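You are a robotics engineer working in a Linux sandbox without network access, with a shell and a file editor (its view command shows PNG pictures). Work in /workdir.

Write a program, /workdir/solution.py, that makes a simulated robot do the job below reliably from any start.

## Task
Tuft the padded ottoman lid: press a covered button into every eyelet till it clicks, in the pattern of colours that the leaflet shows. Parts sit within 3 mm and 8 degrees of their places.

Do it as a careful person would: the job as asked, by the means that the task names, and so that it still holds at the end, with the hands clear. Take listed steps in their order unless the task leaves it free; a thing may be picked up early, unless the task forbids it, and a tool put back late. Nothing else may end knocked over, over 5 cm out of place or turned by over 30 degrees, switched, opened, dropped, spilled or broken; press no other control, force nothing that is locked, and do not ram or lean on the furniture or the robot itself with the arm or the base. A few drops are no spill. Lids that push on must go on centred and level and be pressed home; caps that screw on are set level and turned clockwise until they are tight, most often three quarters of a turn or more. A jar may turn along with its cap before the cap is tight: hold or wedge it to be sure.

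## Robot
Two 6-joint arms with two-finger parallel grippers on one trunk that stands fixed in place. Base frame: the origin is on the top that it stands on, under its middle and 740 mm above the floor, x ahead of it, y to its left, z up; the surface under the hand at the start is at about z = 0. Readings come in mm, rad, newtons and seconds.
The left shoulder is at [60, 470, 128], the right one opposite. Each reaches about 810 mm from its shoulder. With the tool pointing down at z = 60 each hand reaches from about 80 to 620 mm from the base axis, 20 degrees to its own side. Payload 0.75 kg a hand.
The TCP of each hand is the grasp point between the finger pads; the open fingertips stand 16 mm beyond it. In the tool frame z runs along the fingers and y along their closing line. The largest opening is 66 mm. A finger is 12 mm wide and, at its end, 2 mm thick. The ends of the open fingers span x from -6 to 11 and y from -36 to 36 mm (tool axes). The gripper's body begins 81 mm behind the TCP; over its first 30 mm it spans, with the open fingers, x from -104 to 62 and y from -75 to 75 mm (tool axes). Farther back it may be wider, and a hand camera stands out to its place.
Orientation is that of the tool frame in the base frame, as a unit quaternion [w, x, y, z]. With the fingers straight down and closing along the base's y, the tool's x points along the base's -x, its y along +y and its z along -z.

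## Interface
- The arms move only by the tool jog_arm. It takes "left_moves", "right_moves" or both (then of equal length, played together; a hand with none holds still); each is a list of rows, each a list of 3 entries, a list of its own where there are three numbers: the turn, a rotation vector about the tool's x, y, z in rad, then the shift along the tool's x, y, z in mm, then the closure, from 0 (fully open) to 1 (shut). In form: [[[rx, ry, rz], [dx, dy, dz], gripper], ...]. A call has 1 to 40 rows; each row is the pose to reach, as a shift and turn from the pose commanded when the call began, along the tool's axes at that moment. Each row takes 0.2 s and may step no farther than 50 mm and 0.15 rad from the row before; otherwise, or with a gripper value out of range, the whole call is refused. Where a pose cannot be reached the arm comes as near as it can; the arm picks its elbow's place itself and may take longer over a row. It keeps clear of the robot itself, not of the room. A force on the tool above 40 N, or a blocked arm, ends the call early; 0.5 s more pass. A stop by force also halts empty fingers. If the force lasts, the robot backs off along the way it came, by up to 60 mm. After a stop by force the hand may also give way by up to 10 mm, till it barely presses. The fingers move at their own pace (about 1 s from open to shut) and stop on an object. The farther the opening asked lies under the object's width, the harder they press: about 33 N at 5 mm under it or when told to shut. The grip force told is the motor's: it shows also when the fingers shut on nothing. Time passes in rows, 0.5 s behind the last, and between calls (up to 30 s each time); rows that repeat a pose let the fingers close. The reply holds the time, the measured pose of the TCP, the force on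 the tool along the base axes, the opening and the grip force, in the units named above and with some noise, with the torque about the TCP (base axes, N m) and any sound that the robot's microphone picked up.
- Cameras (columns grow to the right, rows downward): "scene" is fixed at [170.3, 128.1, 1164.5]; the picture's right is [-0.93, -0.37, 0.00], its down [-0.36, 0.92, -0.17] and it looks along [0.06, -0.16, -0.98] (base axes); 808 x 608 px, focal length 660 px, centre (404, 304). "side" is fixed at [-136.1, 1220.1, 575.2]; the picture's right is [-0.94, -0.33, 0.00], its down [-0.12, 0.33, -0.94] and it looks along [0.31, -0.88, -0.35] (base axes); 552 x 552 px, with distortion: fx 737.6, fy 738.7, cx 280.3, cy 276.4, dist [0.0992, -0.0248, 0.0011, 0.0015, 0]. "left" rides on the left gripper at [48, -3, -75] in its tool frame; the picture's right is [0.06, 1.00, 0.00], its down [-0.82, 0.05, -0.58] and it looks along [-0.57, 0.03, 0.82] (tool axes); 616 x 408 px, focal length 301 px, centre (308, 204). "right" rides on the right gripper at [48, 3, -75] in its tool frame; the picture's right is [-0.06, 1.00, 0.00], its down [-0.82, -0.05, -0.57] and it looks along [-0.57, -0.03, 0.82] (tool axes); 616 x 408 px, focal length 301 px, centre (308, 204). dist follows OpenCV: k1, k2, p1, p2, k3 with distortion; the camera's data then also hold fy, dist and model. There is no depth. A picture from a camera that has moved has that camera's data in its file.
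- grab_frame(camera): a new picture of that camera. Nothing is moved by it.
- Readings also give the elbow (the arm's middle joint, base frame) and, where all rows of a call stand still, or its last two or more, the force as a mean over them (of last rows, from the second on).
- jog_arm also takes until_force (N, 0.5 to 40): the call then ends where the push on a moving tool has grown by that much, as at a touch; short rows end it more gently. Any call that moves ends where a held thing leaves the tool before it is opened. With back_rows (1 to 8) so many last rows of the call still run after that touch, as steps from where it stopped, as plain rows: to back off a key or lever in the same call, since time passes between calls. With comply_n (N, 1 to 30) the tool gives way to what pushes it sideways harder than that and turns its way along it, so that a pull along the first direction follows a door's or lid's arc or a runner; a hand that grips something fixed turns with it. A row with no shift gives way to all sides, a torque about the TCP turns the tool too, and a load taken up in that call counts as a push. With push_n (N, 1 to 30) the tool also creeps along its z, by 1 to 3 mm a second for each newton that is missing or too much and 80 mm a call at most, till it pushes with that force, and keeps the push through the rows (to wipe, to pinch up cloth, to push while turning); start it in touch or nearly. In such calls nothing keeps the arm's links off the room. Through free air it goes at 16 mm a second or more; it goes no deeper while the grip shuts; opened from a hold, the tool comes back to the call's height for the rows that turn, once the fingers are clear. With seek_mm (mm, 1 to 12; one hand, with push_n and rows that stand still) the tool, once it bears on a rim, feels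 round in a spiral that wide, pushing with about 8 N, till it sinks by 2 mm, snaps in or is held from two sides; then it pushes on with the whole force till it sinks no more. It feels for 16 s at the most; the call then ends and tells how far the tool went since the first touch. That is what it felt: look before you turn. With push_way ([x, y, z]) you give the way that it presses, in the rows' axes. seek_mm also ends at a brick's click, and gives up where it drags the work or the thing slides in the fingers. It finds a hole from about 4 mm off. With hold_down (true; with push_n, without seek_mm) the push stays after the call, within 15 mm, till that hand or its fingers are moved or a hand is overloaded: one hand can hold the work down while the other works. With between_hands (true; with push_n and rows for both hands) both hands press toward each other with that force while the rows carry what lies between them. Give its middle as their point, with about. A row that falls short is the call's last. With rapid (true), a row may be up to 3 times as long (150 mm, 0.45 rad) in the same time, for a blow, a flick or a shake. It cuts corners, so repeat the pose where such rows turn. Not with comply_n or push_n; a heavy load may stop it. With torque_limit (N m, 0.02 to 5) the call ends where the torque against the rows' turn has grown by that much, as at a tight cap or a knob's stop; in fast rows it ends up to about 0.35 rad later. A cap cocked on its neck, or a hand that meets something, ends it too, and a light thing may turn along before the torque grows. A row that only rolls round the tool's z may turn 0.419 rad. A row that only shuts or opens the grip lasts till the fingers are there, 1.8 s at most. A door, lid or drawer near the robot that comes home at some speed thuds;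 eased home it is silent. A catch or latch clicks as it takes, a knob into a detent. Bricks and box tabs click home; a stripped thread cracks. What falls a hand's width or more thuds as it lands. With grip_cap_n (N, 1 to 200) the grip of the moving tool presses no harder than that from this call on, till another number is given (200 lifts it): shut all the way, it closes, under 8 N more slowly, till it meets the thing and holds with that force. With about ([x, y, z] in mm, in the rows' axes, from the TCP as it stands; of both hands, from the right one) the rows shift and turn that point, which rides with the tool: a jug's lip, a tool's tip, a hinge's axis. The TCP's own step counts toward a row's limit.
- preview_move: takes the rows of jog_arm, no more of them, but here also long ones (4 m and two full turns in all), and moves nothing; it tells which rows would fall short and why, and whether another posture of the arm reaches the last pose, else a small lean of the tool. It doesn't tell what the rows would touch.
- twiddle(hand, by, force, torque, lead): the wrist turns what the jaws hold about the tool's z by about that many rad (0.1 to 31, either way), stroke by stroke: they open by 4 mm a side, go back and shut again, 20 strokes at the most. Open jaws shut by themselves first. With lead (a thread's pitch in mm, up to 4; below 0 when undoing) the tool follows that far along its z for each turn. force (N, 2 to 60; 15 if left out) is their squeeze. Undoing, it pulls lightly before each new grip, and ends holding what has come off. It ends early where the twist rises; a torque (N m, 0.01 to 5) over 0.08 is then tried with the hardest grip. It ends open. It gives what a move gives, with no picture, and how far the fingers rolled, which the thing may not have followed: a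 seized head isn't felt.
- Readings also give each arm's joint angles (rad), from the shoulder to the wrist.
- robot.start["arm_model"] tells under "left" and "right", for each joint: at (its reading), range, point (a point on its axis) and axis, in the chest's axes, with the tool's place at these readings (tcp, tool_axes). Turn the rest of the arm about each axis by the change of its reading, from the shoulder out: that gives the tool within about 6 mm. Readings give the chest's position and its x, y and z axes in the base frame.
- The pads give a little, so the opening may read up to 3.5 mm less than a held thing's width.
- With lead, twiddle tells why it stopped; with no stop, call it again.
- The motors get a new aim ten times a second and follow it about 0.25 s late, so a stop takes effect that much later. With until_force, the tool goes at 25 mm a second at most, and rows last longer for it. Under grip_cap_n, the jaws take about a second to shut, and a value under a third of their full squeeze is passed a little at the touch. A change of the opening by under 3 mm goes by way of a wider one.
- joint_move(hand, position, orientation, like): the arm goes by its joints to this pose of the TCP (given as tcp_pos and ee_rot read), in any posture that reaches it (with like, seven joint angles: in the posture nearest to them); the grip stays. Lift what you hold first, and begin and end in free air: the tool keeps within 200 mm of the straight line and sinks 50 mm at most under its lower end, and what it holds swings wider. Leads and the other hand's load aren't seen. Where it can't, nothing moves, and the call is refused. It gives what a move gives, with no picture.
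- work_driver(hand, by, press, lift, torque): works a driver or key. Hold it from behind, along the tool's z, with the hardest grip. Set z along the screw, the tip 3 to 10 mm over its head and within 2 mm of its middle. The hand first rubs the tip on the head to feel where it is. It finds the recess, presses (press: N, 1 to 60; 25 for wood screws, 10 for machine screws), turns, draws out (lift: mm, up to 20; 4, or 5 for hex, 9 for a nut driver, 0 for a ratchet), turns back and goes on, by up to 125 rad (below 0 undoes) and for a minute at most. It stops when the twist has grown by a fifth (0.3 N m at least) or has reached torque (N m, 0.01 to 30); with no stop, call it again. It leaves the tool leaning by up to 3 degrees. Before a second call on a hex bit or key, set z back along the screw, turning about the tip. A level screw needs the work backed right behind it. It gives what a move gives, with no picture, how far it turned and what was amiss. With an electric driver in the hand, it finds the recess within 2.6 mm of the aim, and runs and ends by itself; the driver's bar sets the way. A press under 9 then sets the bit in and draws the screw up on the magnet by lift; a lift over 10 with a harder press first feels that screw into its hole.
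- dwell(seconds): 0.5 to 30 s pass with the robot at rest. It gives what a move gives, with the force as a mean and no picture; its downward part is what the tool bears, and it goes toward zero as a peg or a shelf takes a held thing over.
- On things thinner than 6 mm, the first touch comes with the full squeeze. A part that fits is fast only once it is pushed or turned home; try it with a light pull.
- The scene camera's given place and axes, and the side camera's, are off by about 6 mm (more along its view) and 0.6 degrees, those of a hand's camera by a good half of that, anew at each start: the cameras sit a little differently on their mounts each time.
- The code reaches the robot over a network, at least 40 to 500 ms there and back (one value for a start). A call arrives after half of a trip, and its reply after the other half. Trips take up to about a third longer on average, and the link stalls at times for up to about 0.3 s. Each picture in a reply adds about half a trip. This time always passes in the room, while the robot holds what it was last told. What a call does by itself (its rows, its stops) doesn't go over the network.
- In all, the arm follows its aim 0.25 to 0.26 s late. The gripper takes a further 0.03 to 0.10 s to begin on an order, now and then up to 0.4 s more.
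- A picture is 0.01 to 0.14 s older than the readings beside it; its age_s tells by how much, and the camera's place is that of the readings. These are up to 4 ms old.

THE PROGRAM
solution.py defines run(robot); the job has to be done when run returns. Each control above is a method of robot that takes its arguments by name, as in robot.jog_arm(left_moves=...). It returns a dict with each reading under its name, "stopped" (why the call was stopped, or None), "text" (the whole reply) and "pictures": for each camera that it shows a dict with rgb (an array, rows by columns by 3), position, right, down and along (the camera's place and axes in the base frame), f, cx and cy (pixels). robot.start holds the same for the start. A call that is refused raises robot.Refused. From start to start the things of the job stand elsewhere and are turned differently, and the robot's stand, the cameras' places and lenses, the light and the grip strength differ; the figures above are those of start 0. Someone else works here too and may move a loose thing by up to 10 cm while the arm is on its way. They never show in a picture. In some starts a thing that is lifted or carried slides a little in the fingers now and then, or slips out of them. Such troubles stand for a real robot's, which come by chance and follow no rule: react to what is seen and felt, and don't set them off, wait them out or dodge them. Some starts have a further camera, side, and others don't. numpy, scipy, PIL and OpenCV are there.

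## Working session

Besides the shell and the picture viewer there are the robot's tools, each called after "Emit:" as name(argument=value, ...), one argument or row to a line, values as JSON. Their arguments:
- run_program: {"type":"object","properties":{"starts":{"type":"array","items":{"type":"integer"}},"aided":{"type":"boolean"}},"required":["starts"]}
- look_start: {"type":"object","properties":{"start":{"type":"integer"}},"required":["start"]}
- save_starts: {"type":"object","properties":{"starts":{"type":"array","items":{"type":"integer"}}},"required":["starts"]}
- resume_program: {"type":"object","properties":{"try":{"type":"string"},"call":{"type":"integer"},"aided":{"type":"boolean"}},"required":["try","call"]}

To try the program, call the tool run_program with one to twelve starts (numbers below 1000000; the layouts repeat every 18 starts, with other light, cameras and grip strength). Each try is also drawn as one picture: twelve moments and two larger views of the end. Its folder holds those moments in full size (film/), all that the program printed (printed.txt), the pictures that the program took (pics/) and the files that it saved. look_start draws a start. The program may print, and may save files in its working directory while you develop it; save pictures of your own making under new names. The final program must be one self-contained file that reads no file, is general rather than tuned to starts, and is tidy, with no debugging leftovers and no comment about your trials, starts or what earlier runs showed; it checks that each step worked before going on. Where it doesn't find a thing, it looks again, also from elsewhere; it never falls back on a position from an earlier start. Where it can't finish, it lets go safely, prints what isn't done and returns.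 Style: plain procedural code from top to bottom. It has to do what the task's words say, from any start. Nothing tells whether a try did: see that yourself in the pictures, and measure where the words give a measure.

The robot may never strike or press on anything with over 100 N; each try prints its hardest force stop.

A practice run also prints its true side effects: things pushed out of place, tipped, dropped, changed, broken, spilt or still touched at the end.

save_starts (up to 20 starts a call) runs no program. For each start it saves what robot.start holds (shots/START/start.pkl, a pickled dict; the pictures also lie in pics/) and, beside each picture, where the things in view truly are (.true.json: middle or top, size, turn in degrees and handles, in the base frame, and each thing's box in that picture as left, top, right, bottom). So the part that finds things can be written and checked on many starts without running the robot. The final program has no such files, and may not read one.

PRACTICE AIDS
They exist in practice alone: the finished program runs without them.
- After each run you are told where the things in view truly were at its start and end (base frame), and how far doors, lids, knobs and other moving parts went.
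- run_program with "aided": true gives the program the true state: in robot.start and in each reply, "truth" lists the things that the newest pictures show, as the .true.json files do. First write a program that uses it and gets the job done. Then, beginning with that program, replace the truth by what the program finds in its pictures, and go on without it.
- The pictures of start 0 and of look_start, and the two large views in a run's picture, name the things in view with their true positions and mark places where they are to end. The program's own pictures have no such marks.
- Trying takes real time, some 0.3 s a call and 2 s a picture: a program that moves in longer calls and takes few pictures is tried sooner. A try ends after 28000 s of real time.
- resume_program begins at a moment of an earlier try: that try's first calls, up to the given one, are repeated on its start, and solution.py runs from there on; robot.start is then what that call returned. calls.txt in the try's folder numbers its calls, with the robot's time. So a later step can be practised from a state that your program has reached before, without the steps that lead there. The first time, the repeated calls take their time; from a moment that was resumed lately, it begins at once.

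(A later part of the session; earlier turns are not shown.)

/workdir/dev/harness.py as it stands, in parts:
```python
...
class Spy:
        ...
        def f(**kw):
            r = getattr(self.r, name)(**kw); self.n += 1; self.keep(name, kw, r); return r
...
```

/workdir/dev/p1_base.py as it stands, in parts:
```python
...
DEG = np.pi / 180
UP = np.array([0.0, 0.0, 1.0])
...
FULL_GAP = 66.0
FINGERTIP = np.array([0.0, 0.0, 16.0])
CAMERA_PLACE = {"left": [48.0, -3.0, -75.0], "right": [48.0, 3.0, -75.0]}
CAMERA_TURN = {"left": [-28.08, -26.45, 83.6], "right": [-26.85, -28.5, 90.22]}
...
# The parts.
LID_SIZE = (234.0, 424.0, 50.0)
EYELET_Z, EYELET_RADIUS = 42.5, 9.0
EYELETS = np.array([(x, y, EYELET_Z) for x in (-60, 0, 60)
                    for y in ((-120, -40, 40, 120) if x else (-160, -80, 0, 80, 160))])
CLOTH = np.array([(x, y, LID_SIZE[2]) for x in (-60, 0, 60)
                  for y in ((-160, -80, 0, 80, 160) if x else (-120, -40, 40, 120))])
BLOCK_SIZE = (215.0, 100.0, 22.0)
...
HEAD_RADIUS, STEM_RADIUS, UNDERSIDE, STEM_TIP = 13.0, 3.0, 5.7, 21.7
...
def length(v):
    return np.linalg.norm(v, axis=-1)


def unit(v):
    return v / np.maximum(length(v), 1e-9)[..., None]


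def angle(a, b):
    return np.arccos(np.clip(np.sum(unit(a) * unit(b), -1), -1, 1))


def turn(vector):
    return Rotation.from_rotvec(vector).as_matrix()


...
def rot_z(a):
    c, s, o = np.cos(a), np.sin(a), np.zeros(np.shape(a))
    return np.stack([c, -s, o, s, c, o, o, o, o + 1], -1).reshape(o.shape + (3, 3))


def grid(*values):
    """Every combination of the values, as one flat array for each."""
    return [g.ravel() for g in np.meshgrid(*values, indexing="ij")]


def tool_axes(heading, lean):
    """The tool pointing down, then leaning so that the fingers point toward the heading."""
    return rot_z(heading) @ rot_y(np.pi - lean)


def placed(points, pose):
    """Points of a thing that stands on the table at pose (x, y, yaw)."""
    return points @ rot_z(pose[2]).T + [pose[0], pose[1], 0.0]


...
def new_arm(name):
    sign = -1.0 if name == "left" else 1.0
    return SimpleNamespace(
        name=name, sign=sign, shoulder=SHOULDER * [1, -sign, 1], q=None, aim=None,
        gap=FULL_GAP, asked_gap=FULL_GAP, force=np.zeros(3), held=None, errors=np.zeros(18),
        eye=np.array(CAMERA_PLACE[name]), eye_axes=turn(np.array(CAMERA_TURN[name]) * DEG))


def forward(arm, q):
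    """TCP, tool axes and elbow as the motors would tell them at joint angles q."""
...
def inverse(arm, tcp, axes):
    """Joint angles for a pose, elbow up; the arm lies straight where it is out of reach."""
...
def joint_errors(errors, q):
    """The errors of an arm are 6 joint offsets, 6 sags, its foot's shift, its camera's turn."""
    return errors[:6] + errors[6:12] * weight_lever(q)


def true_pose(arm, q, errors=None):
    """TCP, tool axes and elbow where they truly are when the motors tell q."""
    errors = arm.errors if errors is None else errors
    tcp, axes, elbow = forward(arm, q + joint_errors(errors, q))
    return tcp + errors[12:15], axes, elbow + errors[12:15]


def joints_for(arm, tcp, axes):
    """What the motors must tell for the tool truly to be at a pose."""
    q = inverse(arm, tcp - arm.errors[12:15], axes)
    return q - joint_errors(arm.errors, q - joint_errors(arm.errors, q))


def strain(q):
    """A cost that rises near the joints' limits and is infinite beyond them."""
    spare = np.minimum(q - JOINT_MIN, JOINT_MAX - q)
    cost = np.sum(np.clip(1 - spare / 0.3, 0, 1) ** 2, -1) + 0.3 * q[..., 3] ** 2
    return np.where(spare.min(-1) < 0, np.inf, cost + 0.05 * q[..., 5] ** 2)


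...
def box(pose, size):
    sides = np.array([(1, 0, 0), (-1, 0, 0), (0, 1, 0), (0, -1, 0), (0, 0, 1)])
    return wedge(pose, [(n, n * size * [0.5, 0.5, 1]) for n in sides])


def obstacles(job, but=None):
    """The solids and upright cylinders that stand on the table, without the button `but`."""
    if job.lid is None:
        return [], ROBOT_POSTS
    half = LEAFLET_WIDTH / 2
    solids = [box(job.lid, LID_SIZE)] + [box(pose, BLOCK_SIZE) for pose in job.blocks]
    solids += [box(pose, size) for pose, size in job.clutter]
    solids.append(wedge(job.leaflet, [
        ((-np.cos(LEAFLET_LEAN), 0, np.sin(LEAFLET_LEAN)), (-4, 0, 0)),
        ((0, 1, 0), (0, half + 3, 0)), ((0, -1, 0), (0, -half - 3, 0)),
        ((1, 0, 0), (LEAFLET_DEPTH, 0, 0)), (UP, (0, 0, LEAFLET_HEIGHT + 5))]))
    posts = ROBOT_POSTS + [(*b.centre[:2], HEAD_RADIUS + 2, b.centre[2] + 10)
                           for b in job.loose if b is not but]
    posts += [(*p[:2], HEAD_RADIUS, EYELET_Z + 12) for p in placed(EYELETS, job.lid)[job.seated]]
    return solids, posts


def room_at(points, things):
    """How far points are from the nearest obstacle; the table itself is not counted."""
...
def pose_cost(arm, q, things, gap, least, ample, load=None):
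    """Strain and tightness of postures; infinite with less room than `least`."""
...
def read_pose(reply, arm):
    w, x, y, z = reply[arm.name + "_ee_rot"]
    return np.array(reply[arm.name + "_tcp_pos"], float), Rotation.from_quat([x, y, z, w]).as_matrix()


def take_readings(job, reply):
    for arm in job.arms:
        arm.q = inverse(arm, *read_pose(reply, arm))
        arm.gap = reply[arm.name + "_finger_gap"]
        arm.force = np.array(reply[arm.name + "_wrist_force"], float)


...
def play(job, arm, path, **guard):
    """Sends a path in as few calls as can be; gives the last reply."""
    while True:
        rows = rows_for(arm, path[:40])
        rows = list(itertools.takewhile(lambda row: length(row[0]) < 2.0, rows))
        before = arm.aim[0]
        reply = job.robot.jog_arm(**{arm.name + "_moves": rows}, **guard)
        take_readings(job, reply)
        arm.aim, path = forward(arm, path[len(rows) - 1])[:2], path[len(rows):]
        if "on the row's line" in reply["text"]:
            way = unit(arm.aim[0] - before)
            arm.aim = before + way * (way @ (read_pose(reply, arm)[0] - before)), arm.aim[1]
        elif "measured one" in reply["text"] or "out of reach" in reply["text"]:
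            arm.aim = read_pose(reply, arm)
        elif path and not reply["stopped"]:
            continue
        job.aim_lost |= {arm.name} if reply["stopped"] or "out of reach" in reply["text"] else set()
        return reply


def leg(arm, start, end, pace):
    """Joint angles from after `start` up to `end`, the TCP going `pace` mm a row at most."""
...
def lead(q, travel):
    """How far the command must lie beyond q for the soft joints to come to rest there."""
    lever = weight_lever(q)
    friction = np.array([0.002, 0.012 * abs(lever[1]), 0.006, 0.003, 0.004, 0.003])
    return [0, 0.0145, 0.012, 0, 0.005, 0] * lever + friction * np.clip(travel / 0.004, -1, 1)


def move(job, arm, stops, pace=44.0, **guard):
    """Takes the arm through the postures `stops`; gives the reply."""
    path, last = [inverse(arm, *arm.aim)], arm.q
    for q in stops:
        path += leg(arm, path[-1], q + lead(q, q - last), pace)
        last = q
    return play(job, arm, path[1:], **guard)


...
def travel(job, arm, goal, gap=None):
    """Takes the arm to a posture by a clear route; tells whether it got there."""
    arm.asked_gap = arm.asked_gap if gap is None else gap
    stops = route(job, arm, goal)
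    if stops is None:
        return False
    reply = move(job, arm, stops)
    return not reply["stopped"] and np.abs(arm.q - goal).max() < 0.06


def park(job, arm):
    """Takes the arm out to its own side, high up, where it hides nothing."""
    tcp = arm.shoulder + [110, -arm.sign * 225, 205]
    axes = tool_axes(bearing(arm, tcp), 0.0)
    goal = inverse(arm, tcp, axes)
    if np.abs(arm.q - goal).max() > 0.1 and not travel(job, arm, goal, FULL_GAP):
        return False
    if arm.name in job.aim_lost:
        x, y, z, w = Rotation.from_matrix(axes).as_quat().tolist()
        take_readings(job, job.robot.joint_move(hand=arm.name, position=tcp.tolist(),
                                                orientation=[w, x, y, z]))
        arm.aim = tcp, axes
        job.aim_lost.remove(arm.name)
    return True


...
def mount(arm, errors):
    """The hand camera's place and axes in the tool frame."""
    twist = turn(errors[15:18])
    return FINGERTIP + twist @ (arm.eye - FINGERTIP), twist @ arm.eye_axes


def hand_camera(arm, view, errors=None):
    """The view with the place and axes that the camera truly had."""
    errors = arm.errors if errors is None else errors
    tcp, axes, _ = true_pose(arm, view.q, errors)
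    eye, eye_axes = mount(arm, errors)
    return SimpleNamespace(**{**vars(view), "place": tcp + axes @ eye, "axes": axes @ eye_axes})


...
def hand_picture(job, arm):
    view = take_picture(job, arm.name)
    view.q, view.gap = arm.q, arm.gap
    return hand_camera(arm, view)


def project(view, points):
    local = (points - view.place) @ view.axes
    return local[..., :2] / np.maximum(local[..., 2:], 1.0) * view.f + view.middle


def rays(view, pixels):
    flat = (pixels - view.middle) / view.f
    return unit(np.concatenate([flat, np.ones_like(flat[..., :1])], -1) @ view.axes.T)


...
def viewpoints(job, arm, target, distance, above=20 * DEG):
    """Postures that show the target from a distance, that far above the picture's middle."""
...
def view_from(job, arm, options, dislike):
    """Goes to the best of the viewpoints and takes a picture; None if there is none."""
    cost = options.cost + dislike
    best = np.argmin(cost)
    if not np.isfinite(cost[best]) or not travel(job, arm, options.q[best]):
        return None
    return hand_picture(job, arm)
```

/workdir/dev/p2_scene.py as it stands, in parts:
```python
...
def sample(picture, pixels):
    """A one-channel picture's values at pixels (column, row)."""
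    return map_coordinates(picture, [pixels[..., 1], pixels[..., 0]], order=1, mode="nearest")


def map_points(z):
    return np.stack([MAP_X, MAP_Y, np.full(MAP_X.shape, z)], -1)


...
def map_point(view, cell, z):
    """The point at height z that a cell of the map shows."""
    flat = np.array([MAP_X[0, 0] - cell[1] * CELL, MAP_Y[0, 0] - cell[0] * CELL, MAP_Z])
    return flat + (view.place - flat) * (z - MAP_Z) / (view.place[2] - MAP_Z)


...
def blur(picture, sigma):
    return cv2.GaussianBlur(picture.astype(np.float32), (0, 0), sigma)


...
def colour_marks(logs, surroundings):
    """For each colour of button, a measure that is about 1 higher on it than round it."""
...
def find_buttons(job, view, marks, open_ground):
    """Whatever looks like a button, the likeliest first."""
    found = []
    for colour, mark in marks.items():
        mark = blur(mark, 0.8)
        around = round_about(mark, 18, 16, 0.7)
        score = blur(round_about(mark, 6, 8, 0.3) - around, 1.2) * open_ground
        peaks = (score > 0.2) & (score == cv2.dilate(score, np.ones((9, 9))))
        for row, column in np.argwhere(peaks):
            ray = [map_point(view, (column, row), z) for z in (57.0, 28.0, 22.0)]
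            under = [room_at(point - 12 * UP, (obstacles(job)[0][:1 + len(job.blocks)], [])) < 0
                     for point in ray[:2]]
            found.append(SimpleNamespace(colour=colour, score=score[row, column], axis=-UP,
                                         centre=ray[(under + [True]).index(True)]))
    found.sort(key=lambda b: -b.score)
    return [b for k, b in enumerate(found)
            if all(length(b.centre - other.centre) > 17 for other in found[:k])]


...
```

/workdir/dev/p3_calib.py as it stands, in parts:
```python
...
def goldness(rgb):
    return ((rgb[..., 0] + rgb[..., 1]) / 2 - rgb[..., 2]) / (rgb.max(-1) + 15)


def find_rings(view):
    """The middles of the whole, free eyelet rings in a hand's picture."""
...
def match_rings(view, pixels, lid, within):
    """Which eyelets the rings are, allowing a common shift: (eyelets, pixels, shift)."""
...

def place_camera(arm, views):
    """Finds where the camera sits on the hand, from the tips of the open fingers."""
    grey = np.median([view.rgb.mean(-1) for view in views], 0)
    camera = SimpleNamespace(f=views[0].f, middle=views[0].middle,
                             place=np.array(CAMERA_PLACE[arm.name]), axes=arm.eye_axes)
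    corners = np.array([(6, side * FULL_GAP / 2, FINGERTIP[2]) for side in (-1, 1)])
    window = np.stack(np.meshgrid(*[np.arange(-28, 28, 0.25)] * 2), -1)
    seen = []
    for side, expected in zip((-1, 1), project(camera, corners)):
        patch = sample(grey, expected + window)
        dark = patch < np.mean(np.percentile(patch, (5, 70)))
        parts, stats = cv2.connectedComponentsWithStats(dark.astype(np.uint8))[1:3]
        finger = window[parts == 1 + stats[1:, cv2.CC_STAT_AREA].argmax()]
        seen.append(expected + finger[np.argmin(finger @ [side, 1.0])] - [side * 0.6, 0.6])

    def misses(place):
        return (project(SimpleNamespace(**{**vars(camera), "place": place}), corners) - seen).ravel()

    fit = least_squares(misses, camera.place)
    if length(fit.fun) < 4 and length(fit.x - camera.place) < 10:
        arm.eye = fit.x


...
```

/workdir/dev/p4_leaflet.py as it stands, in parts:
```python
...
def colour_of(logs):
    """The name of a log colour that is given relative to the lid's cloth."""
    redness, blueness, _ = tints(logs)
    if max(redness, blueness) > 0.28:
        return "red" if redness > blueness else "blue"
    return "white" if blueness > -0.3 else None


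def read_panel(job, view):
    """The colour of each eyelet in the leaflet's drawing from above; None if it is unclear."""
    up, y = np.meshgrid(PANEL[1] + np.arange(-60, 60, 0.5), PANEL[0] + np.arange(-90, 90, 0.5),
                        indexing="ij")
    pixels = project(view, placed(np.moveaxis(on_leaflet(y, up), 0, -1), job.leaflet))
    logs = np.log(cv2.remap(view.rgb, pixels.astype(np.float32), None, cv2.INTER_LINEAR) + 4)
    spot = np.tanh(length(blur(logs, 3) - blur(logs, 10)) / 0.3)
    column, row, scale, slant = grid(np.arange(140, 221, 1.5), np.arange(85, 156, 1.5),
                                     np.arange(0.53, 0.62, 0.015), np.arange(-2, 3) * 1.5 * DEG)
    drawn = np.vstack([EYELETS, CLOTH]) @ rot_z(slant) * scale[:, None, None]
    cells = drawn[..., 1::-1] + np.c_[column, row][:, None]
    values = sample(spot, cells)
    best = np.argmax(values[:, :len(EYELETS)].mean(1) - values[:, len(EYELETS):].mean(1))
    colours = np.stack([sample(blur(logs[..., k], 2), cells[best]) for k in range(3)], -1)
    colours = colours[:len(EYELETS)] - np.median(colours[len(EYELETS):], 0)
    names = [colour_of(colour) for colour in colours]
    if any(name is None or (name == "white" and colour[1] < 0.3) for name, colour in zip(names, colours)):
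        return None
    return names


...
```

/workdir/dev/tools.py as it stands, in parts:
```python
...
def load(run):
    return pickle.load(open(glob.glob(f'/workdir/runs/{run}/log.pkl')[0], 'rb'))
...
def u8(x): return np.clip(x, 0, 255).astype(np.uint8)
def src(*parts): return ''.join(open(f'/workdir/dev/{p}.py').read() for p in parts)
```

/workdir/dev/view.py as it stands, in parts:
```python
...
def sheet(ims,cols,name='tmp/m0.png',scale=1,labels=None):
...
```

```bash
cd /workdir; python3 - <<'E'
def sub(path, pairs):
    s=open(path).read()
    for a,b in pairs:
        assert s.count(a)==1,(path,a,s.count(a))
        s=s.replace(a,b)
    open(path,'w').write(s)
sub('dev/p1_base.py',[
('''FINGERTIP = np.array([0.0, 0.0, 16.0])
''','''FINGER_CORNERS = np.array([(8.3, side * FULL_GAP / 2, 15.0) for side in (-1, 1)])
'''),
('''LID_SIZE = (234.0, 424.0, 50.0)
''','''LID_SIZE, BOARD_SIZE, PADDING_SIZE = (234.0, 424.0, 50.0), (234.0, 424.0, 20.0), (212.0, 402.0, 50.0)
'''),
('''def tool_axes(heading''','''def frame(axis):
    """Axes whose third is the given one and whose second is level."""
    level = unit(np.cross(UP, axis) + [0, 1e-6, 0])
    return np.stack([np.cross(level, axis), level, axis], -1)


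def tilted(tilt, yaw):
    """The direction that lies by `tilt` from straight down toward the yaw."""
    return np.stack([np.sin(tilt) * np.cos(yaw), np.sin(tilt) * np.sin(yaw), -np.cos(tilt) + 0 * yaw], -1)


def tool_axes(heading'''),
('''        gap=FULL_GAP, asked_gap=FULL_GAP, force=np.zeros(3), held=None, errors=np.zeros(18),
        eye=np.array(CAMERA_PLACE[name]), eye_axes=turn(np.array(CAMERA_TURN[name]) * DEG))''',
'''        trim=np.zeros(6), gap=FULL_GAP, asked_gap=FULL_GAP, held=None, errors=np.zeros(21),
        tint=np.zeros(3), eye_axes=turn(np.array(CAMERA_TURN[name]) * DEG))'''),
('''its foot's shift, its camera's turn."""''','''foot shift, camera turn and shift."""'''),
('''    solids = [box(job.lid, LID_SIZE)] + [box(pose, BLOCK_SIZE) for pose in job.blocks]
    solids += [box(pose, size) for pose, size in job.clutter]
''','''    solids = [box(job.lid, BOARD_SIZE), box(job.lid, PADDING_SIZE)]
    solids += [box(pose, BLOCK_SIZE) for pose in job.blocks]
    solids += [box(pose, size) for pose, size in job.clutter]
'''),
('''        arm.force = np.array(reply[arm.name + "_wrist_force"], float)
''','''    job.clicked |= "snap" in reply["text"]
'''),
('''        elif "measured one" in reply["text"] or "out of reach" in reply["text"]:
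            arm.aim = read_pose(reply, arm)
        elif path and not reply["stopped"]:
            continue
        job.aim_lost |= {arm.name} if reply["stopped"] or "out of reach" in reply["text"] else set()
        return reply''','''        elif reply["stopped"] or "out of reach" in reply["text"]:
            arm.aim = read_pose(reply, arm)
        elif path:
            continue
        else:
            return True
        job.aim_lost.add(arm.name)
        return False'''),
('''can be; gives the last reply."""''','''can be; tells whether it ran to its end."""'''),
('''    """Takes the arm through the postures `stops`; gives the reply."""
    path, last = [inverse(arm, *arm.aim)], arm.q
    for q in stops:
        path += leg(arm, path[-1], q + lead(q, q - last), pace)
        last = q
    return play(job, arm, path[1:], **guard)
''','''    """Takes the arm through the postures `stops`, first taking up the slack of each leg."""
    path = [inverse(arm, *arm.aim)]
    for last, q in zip([arm.q] + stops, stops):
        path += leg(arm, path[-1], last + lead(last, q - last) + arm.trim, 40.0)
        path += leg(arm, path[-1], q + lead(q, q - last) + arm.trim, pace)
    return play(job, arm, path[1:], **guard)


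def settle(job, arm, q, within):
    """Goes to a posture nearby in free air and corrects until the TCP is within so many mm."""
    for _ in range(4):
        if not move(job, arm, [q], 10.0):
            return False
        arm.trim = np.clip(arm.trim + 0.8 * (q - arm.q), -0.02, 0.02)
        if length(forward(arm, arm.q)[0] - forward(arm, q)[0]) < within:
            break
    return True


def shifted(arm, q, shift):
    tcp, axes, _ = true_pose(arm, q)
    return joints_for(arm, tcp + shift, axes)


def descend(job, arm, q, pace, force):
    """Goes down to a posture until something pushes back; gives the height that is left."""
    for _ in range(2):
        top = true_pose(arm, arm.q)[0][2]
        arrived = move(job, arm, [q], pace, until_force=force)
        height = true_pose(arm, arm.q)[0][2]
        if arrived or top - height > 3:
            break
    return height - true_pose(arm, q)[0][2]


def rise(job, arm, height, way=UP):
    return move(job, arm, [shifted(arm, arm.q, height * way)], 12.0)
'''),
('''    reply = move(job, arm, stops)
    return not reply["stopped"] and np.abs(arm.q - goal).max() < 0.06
''','''    arm.trim = np.zeros(6)
    if not move(job, arm, stops) or np.abs(arm.q - goal).max() > 0.06:
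        return False
    arm.trim = np.clip(0.8 * (goal - arm.q), -0.012, 0.012)
    return True
'''),
('''not travel(job, arm, goal, FULL_GAP):''','''not travel(job, arm, goal, None if arm.held else FULL_GAP):'''),
('''    twist = turn(errors[15:18])
    return FINGERTIP + twist @ (arm.eye - FINGERTIP), twist @ arm.eye_axes
''','''    return CAMERA_PLACE[arm.name] + errors[18:21], turn(errors[15:18]) @ arm.eye_axes
'''),
('''    view.q, view.gap = arm.q, arm.gap
''','''    view.q, view.tint = arm.q, arm.tint
'''),
('''or not travel(job, arm, options.q[best]):''','''or not travel(job, arm, options.q[best], FULL_GAP):'''),
])
s=open('dev/p3_calib.py').read()
s=s[:s.index('def place_camera')]+'''def on_hand(arm, view, errors):
    """The hand's camera in the tool frame."""
    place, axes = mount(arm, errors)
    return SimpleNamespace(f=view.f, middle=view.middle, place=place, axes=axes)


def find_finger_corners(arm, views):
    """The pixels of the open fingers' tips, which are dark and stay put while the rest moves."""
    grey = np.median([view.rgb.mean(-1) for view in views], 0)
    window = np.stack(np.meshgrid(*[np.arange(-24, 24, 0.25)] * 2), -1)
    seen = []
    for side, expected in zip((-1, 1), project(on_hand(arm, views[0], arm.errors), FINGER_CORNERS)):
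        patch = sample(grey, expected + window)
        dark = patch <= np.mean(np.percentile(patch, (5, 70)))
        parts, stats = cv2.connectedComponentsWithStats(dark.astype(np.uint8))[1:3]
        finger = window[parts == 1 + stats[1:, cv2.CC_STAT_AREA].argmax()]
        seen.append(expected + finger[np.argmin(finger @ [side, 1.0])] - [side * 0.6, 0.6])
    return np.array(seen)


def cloth_tint(views, lid):
    """The colour cast of the lid's grey cloth in these views."""
    logs = []
    for view in views:
        pixels = project(view, placed(CLOTH, lid))
        pixels = pixels[np.all((pixels > 5) & (pixels < view.middle * [1.95, 0.65]), 1)]
        logs += list(np.log(colours_at(blur(view.rgb, 2), pixels) + 4))
    return np.median(logs - np.mean(logs, 1, keepdims=True), 0)


def adjust(job, rings, fingers, lid_guess):
    """Fits both arms' errors and the lid's pose to all sightings; gives the rms in px."""
    spread = np.r_[[0.035] * 6, [0.02] * 6, 2, 2, 3, [0.006] * 3, [3.5] * 3]
    spread = np.r_[spread, spread, 15, 15, 0.03]
    prior = np.r_[np.zeros(42), lid_guess]

    def misses(x):
        left, right, lid = np.split(prior + x * spread, [21, 42])
        errors, eyelets = {"left": left, "right": right}, placed(EYELETS, lid)
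        return np.concatenate(
            [project(hand_camera(arm, view, errors[arm.name]), eyelets[which]) - pixels
             for arm, view, which, pixels in rings]
            + [(project(on_hand(arm, view, errors[arm.name]), FINGER_CORNERS) - pixels) / 3
               for arm, view, pixels in fingers]).ravel()

    x = (np.r_[job.arms[0].errors, job.arms[1].errors, job.lid] - prior) / spread
    x = least_squares(lambda x: np.r_[misses(x) / 3, x], x, max_nfev=6).x
    x = least_squares(lambda x: np.r_[2 * np.arcsinh(misses(x)), x], x, max_nfev=12).x
    job.arms[0].errors, job.arms[1].errors, job.lid = np.split(prior + x * spread, [21, 42])
    return np.sqrt(np.mean(np.minimum(misses(x) ** 2, 25)))


# Where on the lid to look (toward the arm's own side), from how far, heading and lean.
LID_VIEWS = [((-20, 100), 175, 0, -5), ((-20, 90), 250, 55, 5), ((0, 0), 260, 25, 35),
             ((-30, 120), 240, 0, -25), ((-10, 60), 250, -60, 15), ((20, 110), 220, -105, -10),
             ((30, -40), 210, -15, 30)]


def calibrate(job):
    """Looks at the eyelets with both hands, to learn where the hands truly are."""
    rings, fingers, lid_guess = [], [], job.lid
    for arm in job.arms:
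        views = []
        for (x, y), distance, heading, lean in LID_VIEWS:
            target = placed(np.array([x, -arm.sign * y, EYELET_Z]), job.lid)
            options = viewpoints(job, arm, target, distance, 18 * DEG)
            view = view_from(job, arm, options,
                             np.abs(options.heading + arm.sign * heading * DEG) / (10 * DEG)
                             + np.abs(options.lean - lean * DEG) / (5 * DEG))
            if view is None:
                continue
            which, pixels, _ = match_rings(view, find_rings(view), job.lid, 35)
            if len(which) >= 2:
                views.append(view)
                rings.append((arm, view, which, pixels))
                adjust(job, rings, fingers, lid_guess)
        park(job, arm)
        if len(views) < 4:
            return False
        fingers.append((arm, views[0], find_finger_corners(arm, views)))
        arm.tint = cloth_tint([hand_camera(arm, view) for view in views], job.lid)
    return adjust(job, rings, fingers, lid_guess) < 1.5
'''
open('dev/p3_calib.py','w').write(s)
sub('dev/p2_scene.py',[
('''def map_points(z):''','''def colours_at(picture, pixels):
    return np.stack([sample(picture[..., k], pixels) for k in range(3)], -1)


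def map_points(z):'''),
('''            ray = [map_point(view, (column, row), z) for z in (57.0, 28.0, 22.0)]
            under = [room_at(point - 12 * UP, (obstacles(job)[0][:1 + len(job.blocks)], [])) < 0
                     for point in ray[:2]]
''','''            ray = [map_point(view, (column, row), z) for z in (57.0, 28.0, 22.0)]
            under = [room_at(point - 12 * UP, supports) < 0 for point in ray[:2]]
'''),
('''    found = []
    for colour, mark in marks.items():''','''    found = []
    supports = [box(job.lid, PADDING_SIZE)] + [box(pose, BLOCK_SIZE) for pose in job.blocks], []
    for colour, mark in marks.items():'''),
])
sub('dev/p4_leaflet.py',[
('''np.stack([sample(blur(logs[..., k], 2), cells[best]) for k in range(3)], -1)''','''colours_at(blur(logs, 2), cells[best])'''),
])
E
cat > dev/p5_button.py <<'E'


# ---------------------------------------------------------------- a button in a hand's picture

# Profiles of head and stem: (distance along the axis, radius).
HEAD = np.array([(UNDERSIDE, 12.0), (4.4, 13.15), (-3.8, 12.95), (-6.0, 9.9), (-8.0, 3.0)])
STEM = np.array([(UNDERSIDE, STEM_RADIUS), (STEM_TIP - 1.3, STEM_RADIUS), (STEM_TIP, 1.8)])
WAYS = np.stack([f(np.arange(0, 360, 6) * DEG) for f in (np.cos, np.sin)], -1)
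# The tilts at which a button comes to rest: on its stem, on stem and rim, on its rim, on its dome.
ON_STEM, PROPPED, ON_RIM, ON_DOME = 0.0, 59 * DEG, 97 * DEG, 165 * DEG


def lying_axes():
    """Axes that a loose button may have, and a handicap for those that need a prop."""
    tilts = [(ON_STEM, 0), (PROPPED, 0), (ON_RIM, 0), (ON_DOME, 0)]
    tilts += [(tilt * DEG, 0.1) for tilt in (44, 77, 116, 134, 150)]
    found = [(tilted(tilt, yaw), handicap) for tilt, handicap in tilts
             for yaw in np.linspace(0, 2 * np.pi, 1 + int(26 * np.sin(tilt)), endpoint=False)]
    return [axis for axis, _ in found], np.array([handicap for _, handicap in found])


def surface(centre, axis, profile):
    circle = WAYS[::2] @ frame(axis).T[:2]
    return (centre + profile[:, :1, None] * axis + profile[:, 1:, None] * circle).reshape(-1, 3)


def resting_height(axis):
    """How high a button's centre is when it just touches the table."""
    return -surface(np.zeros(3), axis, np.vstack([HEAD, STEM]))[:, 2].min()


def beyond(pixels, shape):
    """How far pixels lie outside the convex hull of the pixels `shape`."""
    return (pixels @ WAYS.T - (shape @ WAYS.T).max(0)).max(-1)


def rim_of(shape, spacing):
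    """Evenly spaced points on a convex hull, and their outward normals."""
    hull = cv2.convexHull(shape.astype(np.float32))[:, 0].astype(float)
    sides = np.roll(hull, -1, 0) - hull
    ends = np.cumsum(length(sides))
    along = np.arange(0, ends[-1], spacing)
    k = np.searchsorted(ends, along)
    points = hull[k] + sides[k] - unit(sides[k]) * (ends[k] - along)[:, None]
    return points, unit(sides[k]) @ [[0, -1], [1, 0]]


def outlines(view, centre, axis, spacing):
    """The visible outline, as (points, normals), of the head and of the stem."""
    head, stem = (project(view, surface(centre, axis, profile)) for profile in (HEAD, STEM))
    (head_rim, head_normals), (stem_rim, stem_normals) = rim_of(head, spacing), rim_of(stem, spacing)
    if axis @ (view.place - centre) < UNDERSIDE:
        free, shown = np.full(len(head_rim), True), beyond(stem_rim, head) > 1
    else:
        free, shown = beyond(head_rim, stem) > 1, np.full(len(stem_rim), True)
    return (head_rim[free], head_normals[free]), (stem_rim[shown], stem_normals[shown])


def cropped(view, point, radius):
    """The part of a view round a point; the picture's border is repeated where it ends."""
    corner = np.round(project(view, point)) - radius
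    rgb = cv2.warpAffine(view.rgb, np.c_[np.eye(2), -corner], (2 * radius, 2 * radius),
                         borderMode=cv2.BORDER_REPLICATE)
    return SimpleNamespace(**{**vars(view), "rgb": rgb, "middle": view.middle - corner})


def cues(view, colour, scale):
    """How much each pixel looks like a head of that colour, and like brass."""
    logs = np.log(blur(view.rgb, 0.6) + 4) - view.tint
    head = colour_marks(logs, 18 * scale)[colour]
    return np.clip(head, 0, 1), np.clip((goldness(np.exp(logs)) - 0.2) / 0.2, 0, 1)


def rough_pose(view, looks, centre, axes, handicaps, reach, scale):
    """The best match of a button's outline among these axes and shifts of up to `reach` mm."""
    soft = blur(view.rgb, 0.5 * scale)
    dy, dx = np.gradient(soft, axis=(0, 1)) / (soft.mean(-1, keepdims=True) + 25) * scale
    edges = np.stack([dx * dx, 2 * dx * dy, dy * dy], -1).sum(-2)
    edges /= edges[..., :1] + edges[..., 2:] + 0.01
    head_look, brass_look = blur(looks[0], 0.5 * scale), blur(looks[1], 0.4 * scale)
    shifts = np.round(np.stack(grid(*[np.arange(-reach, reach + 0.1)] * 2), -1) * scale).astype(int)

    def at(picture, points):
        cells = (np.round(points).astype(int) @ [1, len(soft)])[:, None] + shifts @ [1, len(soft)]
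        return np.take(picture.reshape(len(soft) ** 2, *picture.shape[2:]), cells, 0, mode="clip")

    def on_edge(points, normals):
        x, y = normals.T
        return np.einsum("psk,pk->s", at(edges, points), np.c_[x * x, x * y, y * y])

    def step(look, points, normals):
        return (at(look, points - 1.3 * scale * normals) - at(look, points + 1.5 * scale * normals)).sum(0)

    scores = []
    for axis, handicap in zip(axes, handicaps):
        head, stem = outlines(view, centre, axis, 2.5 * scale)
        inner = (head[0][::3] + head[0].mean(0)) / 2
        scores.append((on_edge(*head) + step(head_look, *head)) / len(head[0])
                      + 0.5 * at(head_look, inner).mean(0) - handicap
                      + (step(brass_look, *stem) + 0.3 * on_edge(*stem) - 0.4 * len(stem[0])) / 18)
    k, j = np.unravel_index(np.argmax(scores), np.shape(scores))
    sight = rays(view, project(view, centre) + shifts[j])
    return view.place + sight * length(centre - view.place), axes[k]


def edge_points(view, look, points, normals, reach):
    """Along each normal that has one within reach, the edge at which the look ends."""
    offsets = np.arange(-reach - 2, reach + 2.1, 0.5)
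    lines = points[:, None] + normals[:, None] * offsets[:, None]
    colours, offsets = colours_at(view.rgb, lines), offsets[2:-2]
    change = length(colours[:, 4:] - colours[:, :-4])
    fading = sample(look, lines[:, :-4]) - sample(look, lines[:, 4:])
    strength = np.tanh(change / (colours[:, 2:-2].mean(-1) + 25) / 0.5) + fading
    peak = np.argmax(strength * np.exp(-0.4 * (offsets / reach) ** 2), 1)
    near = change * (np.abs(np.arange(len(offsets)) - peak[:, None]) <= 3)
    weights = np.maximum(near - 0.6 * near.max(1, keepdims=True), 0) + 1e-9
    found = points + normals * (weights @ offsets / weights.sum(1))[:, None]
    return found[strength[np.arange(len(peak)), peak] > 0.2]


def fit_button(view, guess, axes, handicaps, reach, doubt):
    """The button within `reach` mm of the guess and near one of the axes, or None.

    `doubt` tells by how many mm its distance and by how many rad its axis may be off.
    """
    scale = view.f / max((guess.centre - view.place) @ view.axes[:, 2], 50)
    view = cropped(view, guess.centre, int((reach + 32) * scale))
    looks = cues(view, guess.colour, scale)
    centre, axis = rough_pose(view, looks, guess.centre, axes, handicaps, reach, scale)
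    sight = frame(unit(centre - view.place))

    def pose(x):
        return centre + sight @ (x[:3] * [3, 3, doubt[0]]), unit(axis + frame(axis)[:, :2] @ x[3:] * doubt[1])

    def misses(x, edges):
        return [beyond(points, project(view, surface(*pose(x), profile))) / scale
                for points, profile in zip(edges, (HEAD, STEM))]

    def softened(x, edges):
        miss = np.concatenate(misses(x, edges)) / 0.3
        return np.r_[np.sign(miss) * np.sqrt(np.log1p(miss ** 2)), x]

    x = np.zeros(5)
    for within in (1.8, 1.2, 0.8):
        parts = outlines(view, *pose(x), 1.2 * scale)
        edges = [edge_points(view, look, *part, within * scale) for look, part in zip(looks, parts)]
        x = least_squares(softened, x, args=(edges,), max_nfev=10).x
    head = parts[0][0]
    share = np.sum(np.abs(misses(x, edges)[0]) < 0.35) / len(head)
    logs = np.log(np.median(colours_at(view.rgb, (head + head.mean(0)) / 2), 0) + 4) - view.tint
    debug(view=view, edges=edges, share=share, logs=logs, pose=pose(x), rough=(centre, axis), guess=vars(guess).copy())
    if share < 0.5 or colour_of(logs) != guess.colour:
        return None
    return SimpleNamespace(colour=guess.colour, centre=pose(x)[0], axis=pose(x)[1])
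E
cat > dev/p6_plan.py <<'E'


# ---------------------------------------------------------------- planning

# A hold is a button's pose in the tool frame. Its slant is the angle from the fingers to the
# stem, toward the camera: the tool leans by as much over the eyelet, and from about 15 degrees
# on the camera sees the stem's tip.
SLANTS = np.arange(-172.5, 180.1, 7.5) * DEG
ROLLS = rot_z(np.arange(0, 360, 15) * DEG)
# Grips: how far along the fingers the head lies, their opening, and a handicap.
GRIPS = [(12.0, 46.0, 0.0), (12.0, 35.0, 1.0), (14.5, 46.0, 1.5), (14.5, 35.0, 2.5)]
APPROACH, HOVER, INSERTED = 40.0, 14.0, 10.0
DETOUR = 14.0


def slanted_hold(slant, depth):
    return SimpleNamespace(centre=np.array([1.0, 0.0, depth]), axis=tilted(np.pi - slant, 0.0))


def postures(arm, hold, centre, axis):
    """For every roll about its axis, the joint angles that bring a held button to a pose."""
    axes = frame(axis) @ ROLLS @ np.swapaxes(frame(hold.axis), -1, -2)[..., None, :, :]
    return joints_for(arm, centre - axes @ hold.centre, axes)


def working_cost(arm, q, things, gap, least, ample):
    """The cost of postures that must be come down to, with the fingers closing about level."""
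    axes = true_pose(arm, q)[1]
    lean, skew = angle(axes[..., 2], -UP), np.abs(axes[..., 2, 1])
    cost = (lean / (45 * DEG)) ** 4 + (skew / 0.3) ** 2 + 0.3 * strain(shifted(arm, q, APPROACH * UP))
    fit = (lean < 58 * DEG) & (skew < 0.52) & np.isfinite(cost)
    cost[~fit] = np.inf
    cost[fit] += pose_cost(arm, q[fit], things, gap, least, ample)
    return cost


def over_eyelet(job, arm, hold, eyelet):
    """Postures that bring the stem's tip to the mouth of an eyelet, and their cost."""
    q = postures(arm, hold, placed(EYELETS[eyelet], job.lid) + STEM_TIP * UP, -UP)
    return q, working_cost(arm, q, obstacles(job), 40.0, 3.0, 7.0)


def eyelet_costs(job, arm, eyelet):
    """For each slant of the hold, what it costs this arm to fill the eyelet."""
    cost = np.interp(SLANTS / DEG, (-16, 8, 15, 22, 30, 46), (7, 5, 2, 0, 0, 1), np.inf, np.inf)
    fit = np.isfinite(cost)
    cost[fit] += over_eyelet(job, arm, slanted_hold(SLANTS[fit], GRIPS[0][0]), eyelet)[1].min(1)
    return cost


def plan_goal(job, button):
    """The free eyelets of the button's colour, with what taking each costs the other buttons."""
    eyelets = [k for k, colour in enumerate(job.pattern) if colour == button.colour and not job.seated[k]]
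    costs = np.array([[eyelet_costs(job, arm, k) for k in eyelets] for arm in job.arms])
    others = np.zeros((0, len(eyelets)))
    for other in job.loose:
        if other.colour == button.colour and other is not button:
            far = np.array([length(other.centre - arm.shoulder) / 600 for arm in job.arms])
            others = np.vstack([others, np.minimum((costs.min(2) + far[:, None] ** 16).min(0), DETOUR)])
    rests = [np.delete(others, k, 1) for k in range(len(eyelets))]
    extra = np.array([rest[linear_sum_assignment(rest)].sum() for rest in rests])
    extra = 0.7 * (extra - extra.min())
    direct = {arm.name: (cost + extra[:, None]).min(0) for arm, cost in zip(job.arms, costs)}
    return SimpleNamespace(eyelets=eyelets, extra=extra, direct=direct)


def plan_grasp(job, button, goal, arms, grips=GRIPS, least=1.0):
    """The best grasp of a button, counting what is left to do after it; None if there is none."""
    things, plans = obstacles(job, button), []
    for arm, (depth, gap, handicap) in itertools.product(arms, grips):
        q = postures(arm, slanted_hold(SLANTS, depth), button.centre, button.axis)
        onward = np.minimum(goal.direct[arm.name], DETOUR + np.abs(SLANTS - 20 * DEG) / (12 * DEG))
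        cost = working_cost(arm, q, things, gap, least, 7.0) + onward[:, None] + handicap
        for name, failed in job.failed_grasps:
            cost += 3.0 * (name == arm.name) * (length(q - failed) < 0.4)
        k, roll = np.unravel_index(cost.argmin(), cost.shape)
        plans.append(SimpleNamespace(cost=cost[k, roll], arm=arm, q=q[k, roll], gap=gap,
                                     hold=slanted_hold(SLANTS[k], depth),
                                     direct=goal.direct[arm.name][k] == onward[k]))
    best = min(plans, key=lambda plan: plan.cost)
    return best if np.isfinite(best.cost) else None


def free_spots(job, arms):
    """A few places on the open table that these arms reach well."""
    x, y = grid(np.arange(90, 600, 12), np.arange(-420, 421, 12))
    points = np.c_[x, y, np.full(x.shape, 10.0)]
    room = room_at(points, obstacles(job))
    cost = np.where(room < 35, np.inf, np.clip((90 - room) / 30, 0, 2) ** 2)
    for arm in arms:
        cost += (np.maximum(np.abs(length(points - arm.shoulder) - 410) - 70, 0) / 60) ** 2
    spots = []
    while len(spots) < 6 and np.isfinite(cost.min()):
        spots.append((points[cost.argmin()] * [1, 1, 0], cost.min()))
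        cost[length(points - spots[-1][0]) < 60] = np.inf
    return spots


def plan_lay_down(job, arm, goal):
    """The posture at which to let the held button go so that the next grasp is the best."""
    taker = min(job.arms, key=lambda a: goal.direct[a.name].min() + 4.0 * (a is not arm))
    things, best, best_cost = obstacles(job), None, np.inf
    for rest, tilts, at_least in ((PROPPED, (56, 68), 0), (ON_RIM, (86, 102), DETOUR),
                                  (ON_DOME, (155, 175), DETOUR + 6)):
        for (spot, spot_cost), yaw in itertools.product(free_spots(job, (arm, taker)),
                                                        np.arange(0, 360, 22.5) * DEG):
            axes = tilted(np.array(tilts) * DEG, yaw)
            q = np.vstack([postures(arm, arm.held, spot + resting_height(a) * UP, a) for a in axes])
            cost = working_cost(arm, q, things, 44.0, 0.0, 3.0) + 0.5 * spot_cost
            cost += np.repeat(np.abs(np.array(tilts) - rest / DEG) / 10, len(ROLLS))
            if cost.min() + at_least >= best_cost:
                continue
            axis = tilted(rest, yaw)
            lying = SimpleNamespace(centre=spot + resting_height(axis) * UP, axis=axis)
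            onward = plan_grasp(job, lying, goal, [taker], GRIPS[:1])
            if onward and cost.min() + onward.cost < best_cost:
                best, best_cost = q[cost.argmin()], cost.min() + onward.cost
                debug(lying=lying, cost=best_cost, onward=onward)
    return best
E
cat > tmp/t11.py <<'E'
import sys; sys.path.insert(0,'/workdir/dev')
from tools import *
DBG={}
def debug(**k): DBG.update(k)
exec(src('p1_base','p2_scene','p3_calib','p4_leaflet','p5_button'))
L=load(sys.argv[1]); V=views(L)
J=[d for n,d in L if n=='note' and d['tag']=='job'][0]
job=SimpleNamespace(arms=[new_arm('left'),new_arm('right')],lid=V[0].lid); A={a.name:a for a in job.arms}
rings=[];fingers=[]
for a in job.arms:
    C=[v for v in V if v.arm==a.name][:7]
    for v in C:
        w,p,_=match_rings(hand_camera(a,v),find_rings(hand_camera(a,v)),job.lid,35); rings.append((a,v,w,p)); t=time.time(); r=adjust(job,rings,fingers,V[0].lid); print(len(w),'%.2f %.1fs'%(r,time.time()-t),end='; ')
    fingers.append((a,C[0],find_finger_corners(a,C))); a.tint=cloth_tint([hand_camera(a,v) for v in C],job.lid)
print(adjust(job,rings,fingers,V[0].lid),job.lid,[(a.tint,a.errors[18:]) for a in job.arms])
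ims=[];lab=[]
def draw(D,half=40,z=3):
    v=D['view']; c,ax=D['pose']
    p=project(v,c+3*ax); M=np.array([[z,0,z*(half-p[0])],[0,z,z*(half-p[1])]])
    im=u8(cv2.warpAffine(v.rgb,M,(2*half*z,2*half*z),flags=cv2.INTER_CUBIC)).copy()
    for part,col in zip(outlines(v,c,ax,1.5),((0,255,0),(0,255,255))):
        for q in part[0]: cv2.circle(im,tuple(np.round(M@np.r_[q,1]).astype(int)),0,col,-1)
    for e in D['edges']:
        for q in e: cv2.circle(im,tuple(np.round(M@np.r_[q,1]).astype(int)),1,(255,0,255),-1)
    return im
for i,(n,d) in enumerate(L):
    if n=='note' and d['tag']=='button' and d['ok']:
        v=[v for v in V if v.at<i][-1]; v.tint=A[v.arm].tint; v=hand_camera(A[v.arm],v)
        t=time.time()
        if d['kind']==0: g=SimpleNamespace(**d['b']); f=fit_button(v,g,*lying_axes(),14,(8,3*DEG))
        else: g=f; f=fit_button(v,g,[g.axis],[0],8,(4,3*DEG))
        T=d['truth']; c,ax=DBG['pose']
        print(len(ims),v.arm[0],g.colour,f is not None,'t',T['tilt'],'fit %.0f'%(angle(ax,-UP)/DEG),'err',c+6.7*ax-T['centre'],'share %.2f'%DBG['share'],'%.1fs'%(time.time()-t))
        ims.append(draw(DBG)); lab.append('%d t%d'%(len(ims)-1,d['truth']['tilt']))
sheet(ims,7,'tmp/m0.png',1,lab)
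E
python3 tmp/t11.py 009_start0
```

```text
8 0.11 0.3s; 10 0.12 0.2s; 9 0.14 0.5s; 9 0.17 0.5s; 7 0.17 0.7s; 8 0.28 0.6s; 7 0.30 0.6s; 7 0.29 1.1s; 9 0.27 1.3s; 9 0.26 1.1s; 10 0.33 1.4s; 7 0.34 1.5s; 9 0.38 1.8s; 4 0.39 2.1s; 0.3869927007415797 [344.89  -5.06  -0.01] [(array([ 0.05,  0.01, -0.06], dtype=float32), array([-0.61, -1.68,  1.49])), (array([ 0.02,  0.01, -0.04], dtype=float32), array([ 0.75, -1.9 , -1.72]))]
0 r blue True t 0 fit 0 err [-4.7  -6.5   0.46] share 1.00 0.6s
1 r blue True t 0 fit 1 err [-3.18 -5.86 -0.65] share 1.00 0.2s
2 r blue True t 0 fit 0 err [-3.62 -2.16  0.43] share 1.00 0.6s
3 r blue True t 0 fit 1 err [-4.74 -1.71  3.24] share 1.00 0.2s
4 r red True t 150 fit 150 err [-3.59 -7.04 -4.07] share 0.90 0.6s
5 r red True t 150 fit 150 err [-1.35 -5.33 -1.19] share 0.97 0.1s
6 r white True t 0 fit 0 err [-2.76 -2.83  1.53] share 1.00 0.3s
7 r white True t 0 fit 2 err [-1.59 -1.8   1.5 ] share 0.94 0.1s
8 r blue True t 0 fit 0 err [-2.25 -2.74  0.51] share 1.00 0.4s
9 r blue True t 0 fit 0 err [-1.91 -0.94  1.72] share 1.00 0.1s
10 r white True t 0 fit 0 err [-1.18 -2.57  2.53] share 1.00 0.4s
11 r white True t 0 fit 2 err [-0.46 -0.91  2.97] share 0.96 0.1s
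12 l red True t 0 fit 0 err [ 0.98 -5.3  -2.16] share 1.00 0.3s
13 l red True t 0 fit 0 err [ 1.79 -6.4   0.47] share 0.99 0.1s
14 l white True t 97 fit 92 err [ 1.88 -5.15 -2.56] share 0.81 0.4s
15 l white True t 97 fit 96 err [ 1.   -6.75  0.11] share 0.92 0.1s
16 l white True t 0 fit 0 err [ 2.66 -3.93 -0.24] share 1.00 0.3s
17 l white True t 0 fit 0 err [ 3.68 -4.48 -0.14] share 0.85 0.1s
18 l white True t 0 fit 0 err [ 1.83 -5.35  1.87] share 1.00 0.4s
19 l white True t 0 fit 1 err [ 3.25 -6.92  3.02] share 0.84 0.1s
20 l white True t 0 fit 0 err [ 4.57 -4.11 -0.62] share 1.00 0.6s
21 l white True t 0 fit 1 err [ 3.45 -4.36 -0.13] share 0.72 0.2s
22 l red True t 10 fit 0 err [ 3.63 -4.91  1.78] share 0.89 0.4s
23 l red True t 10 fit 5 err [ 5.38 -5.91 -1.56] share 0.96 0.2s
24 l blue True t 0 fit 0 err [ 3.76 -4.21  0.09] share 0.93 0.4s
25 l blue True t 0 fit 0 err [ 4.33 -3.9  -0.23] share 0.96 0.1s
```

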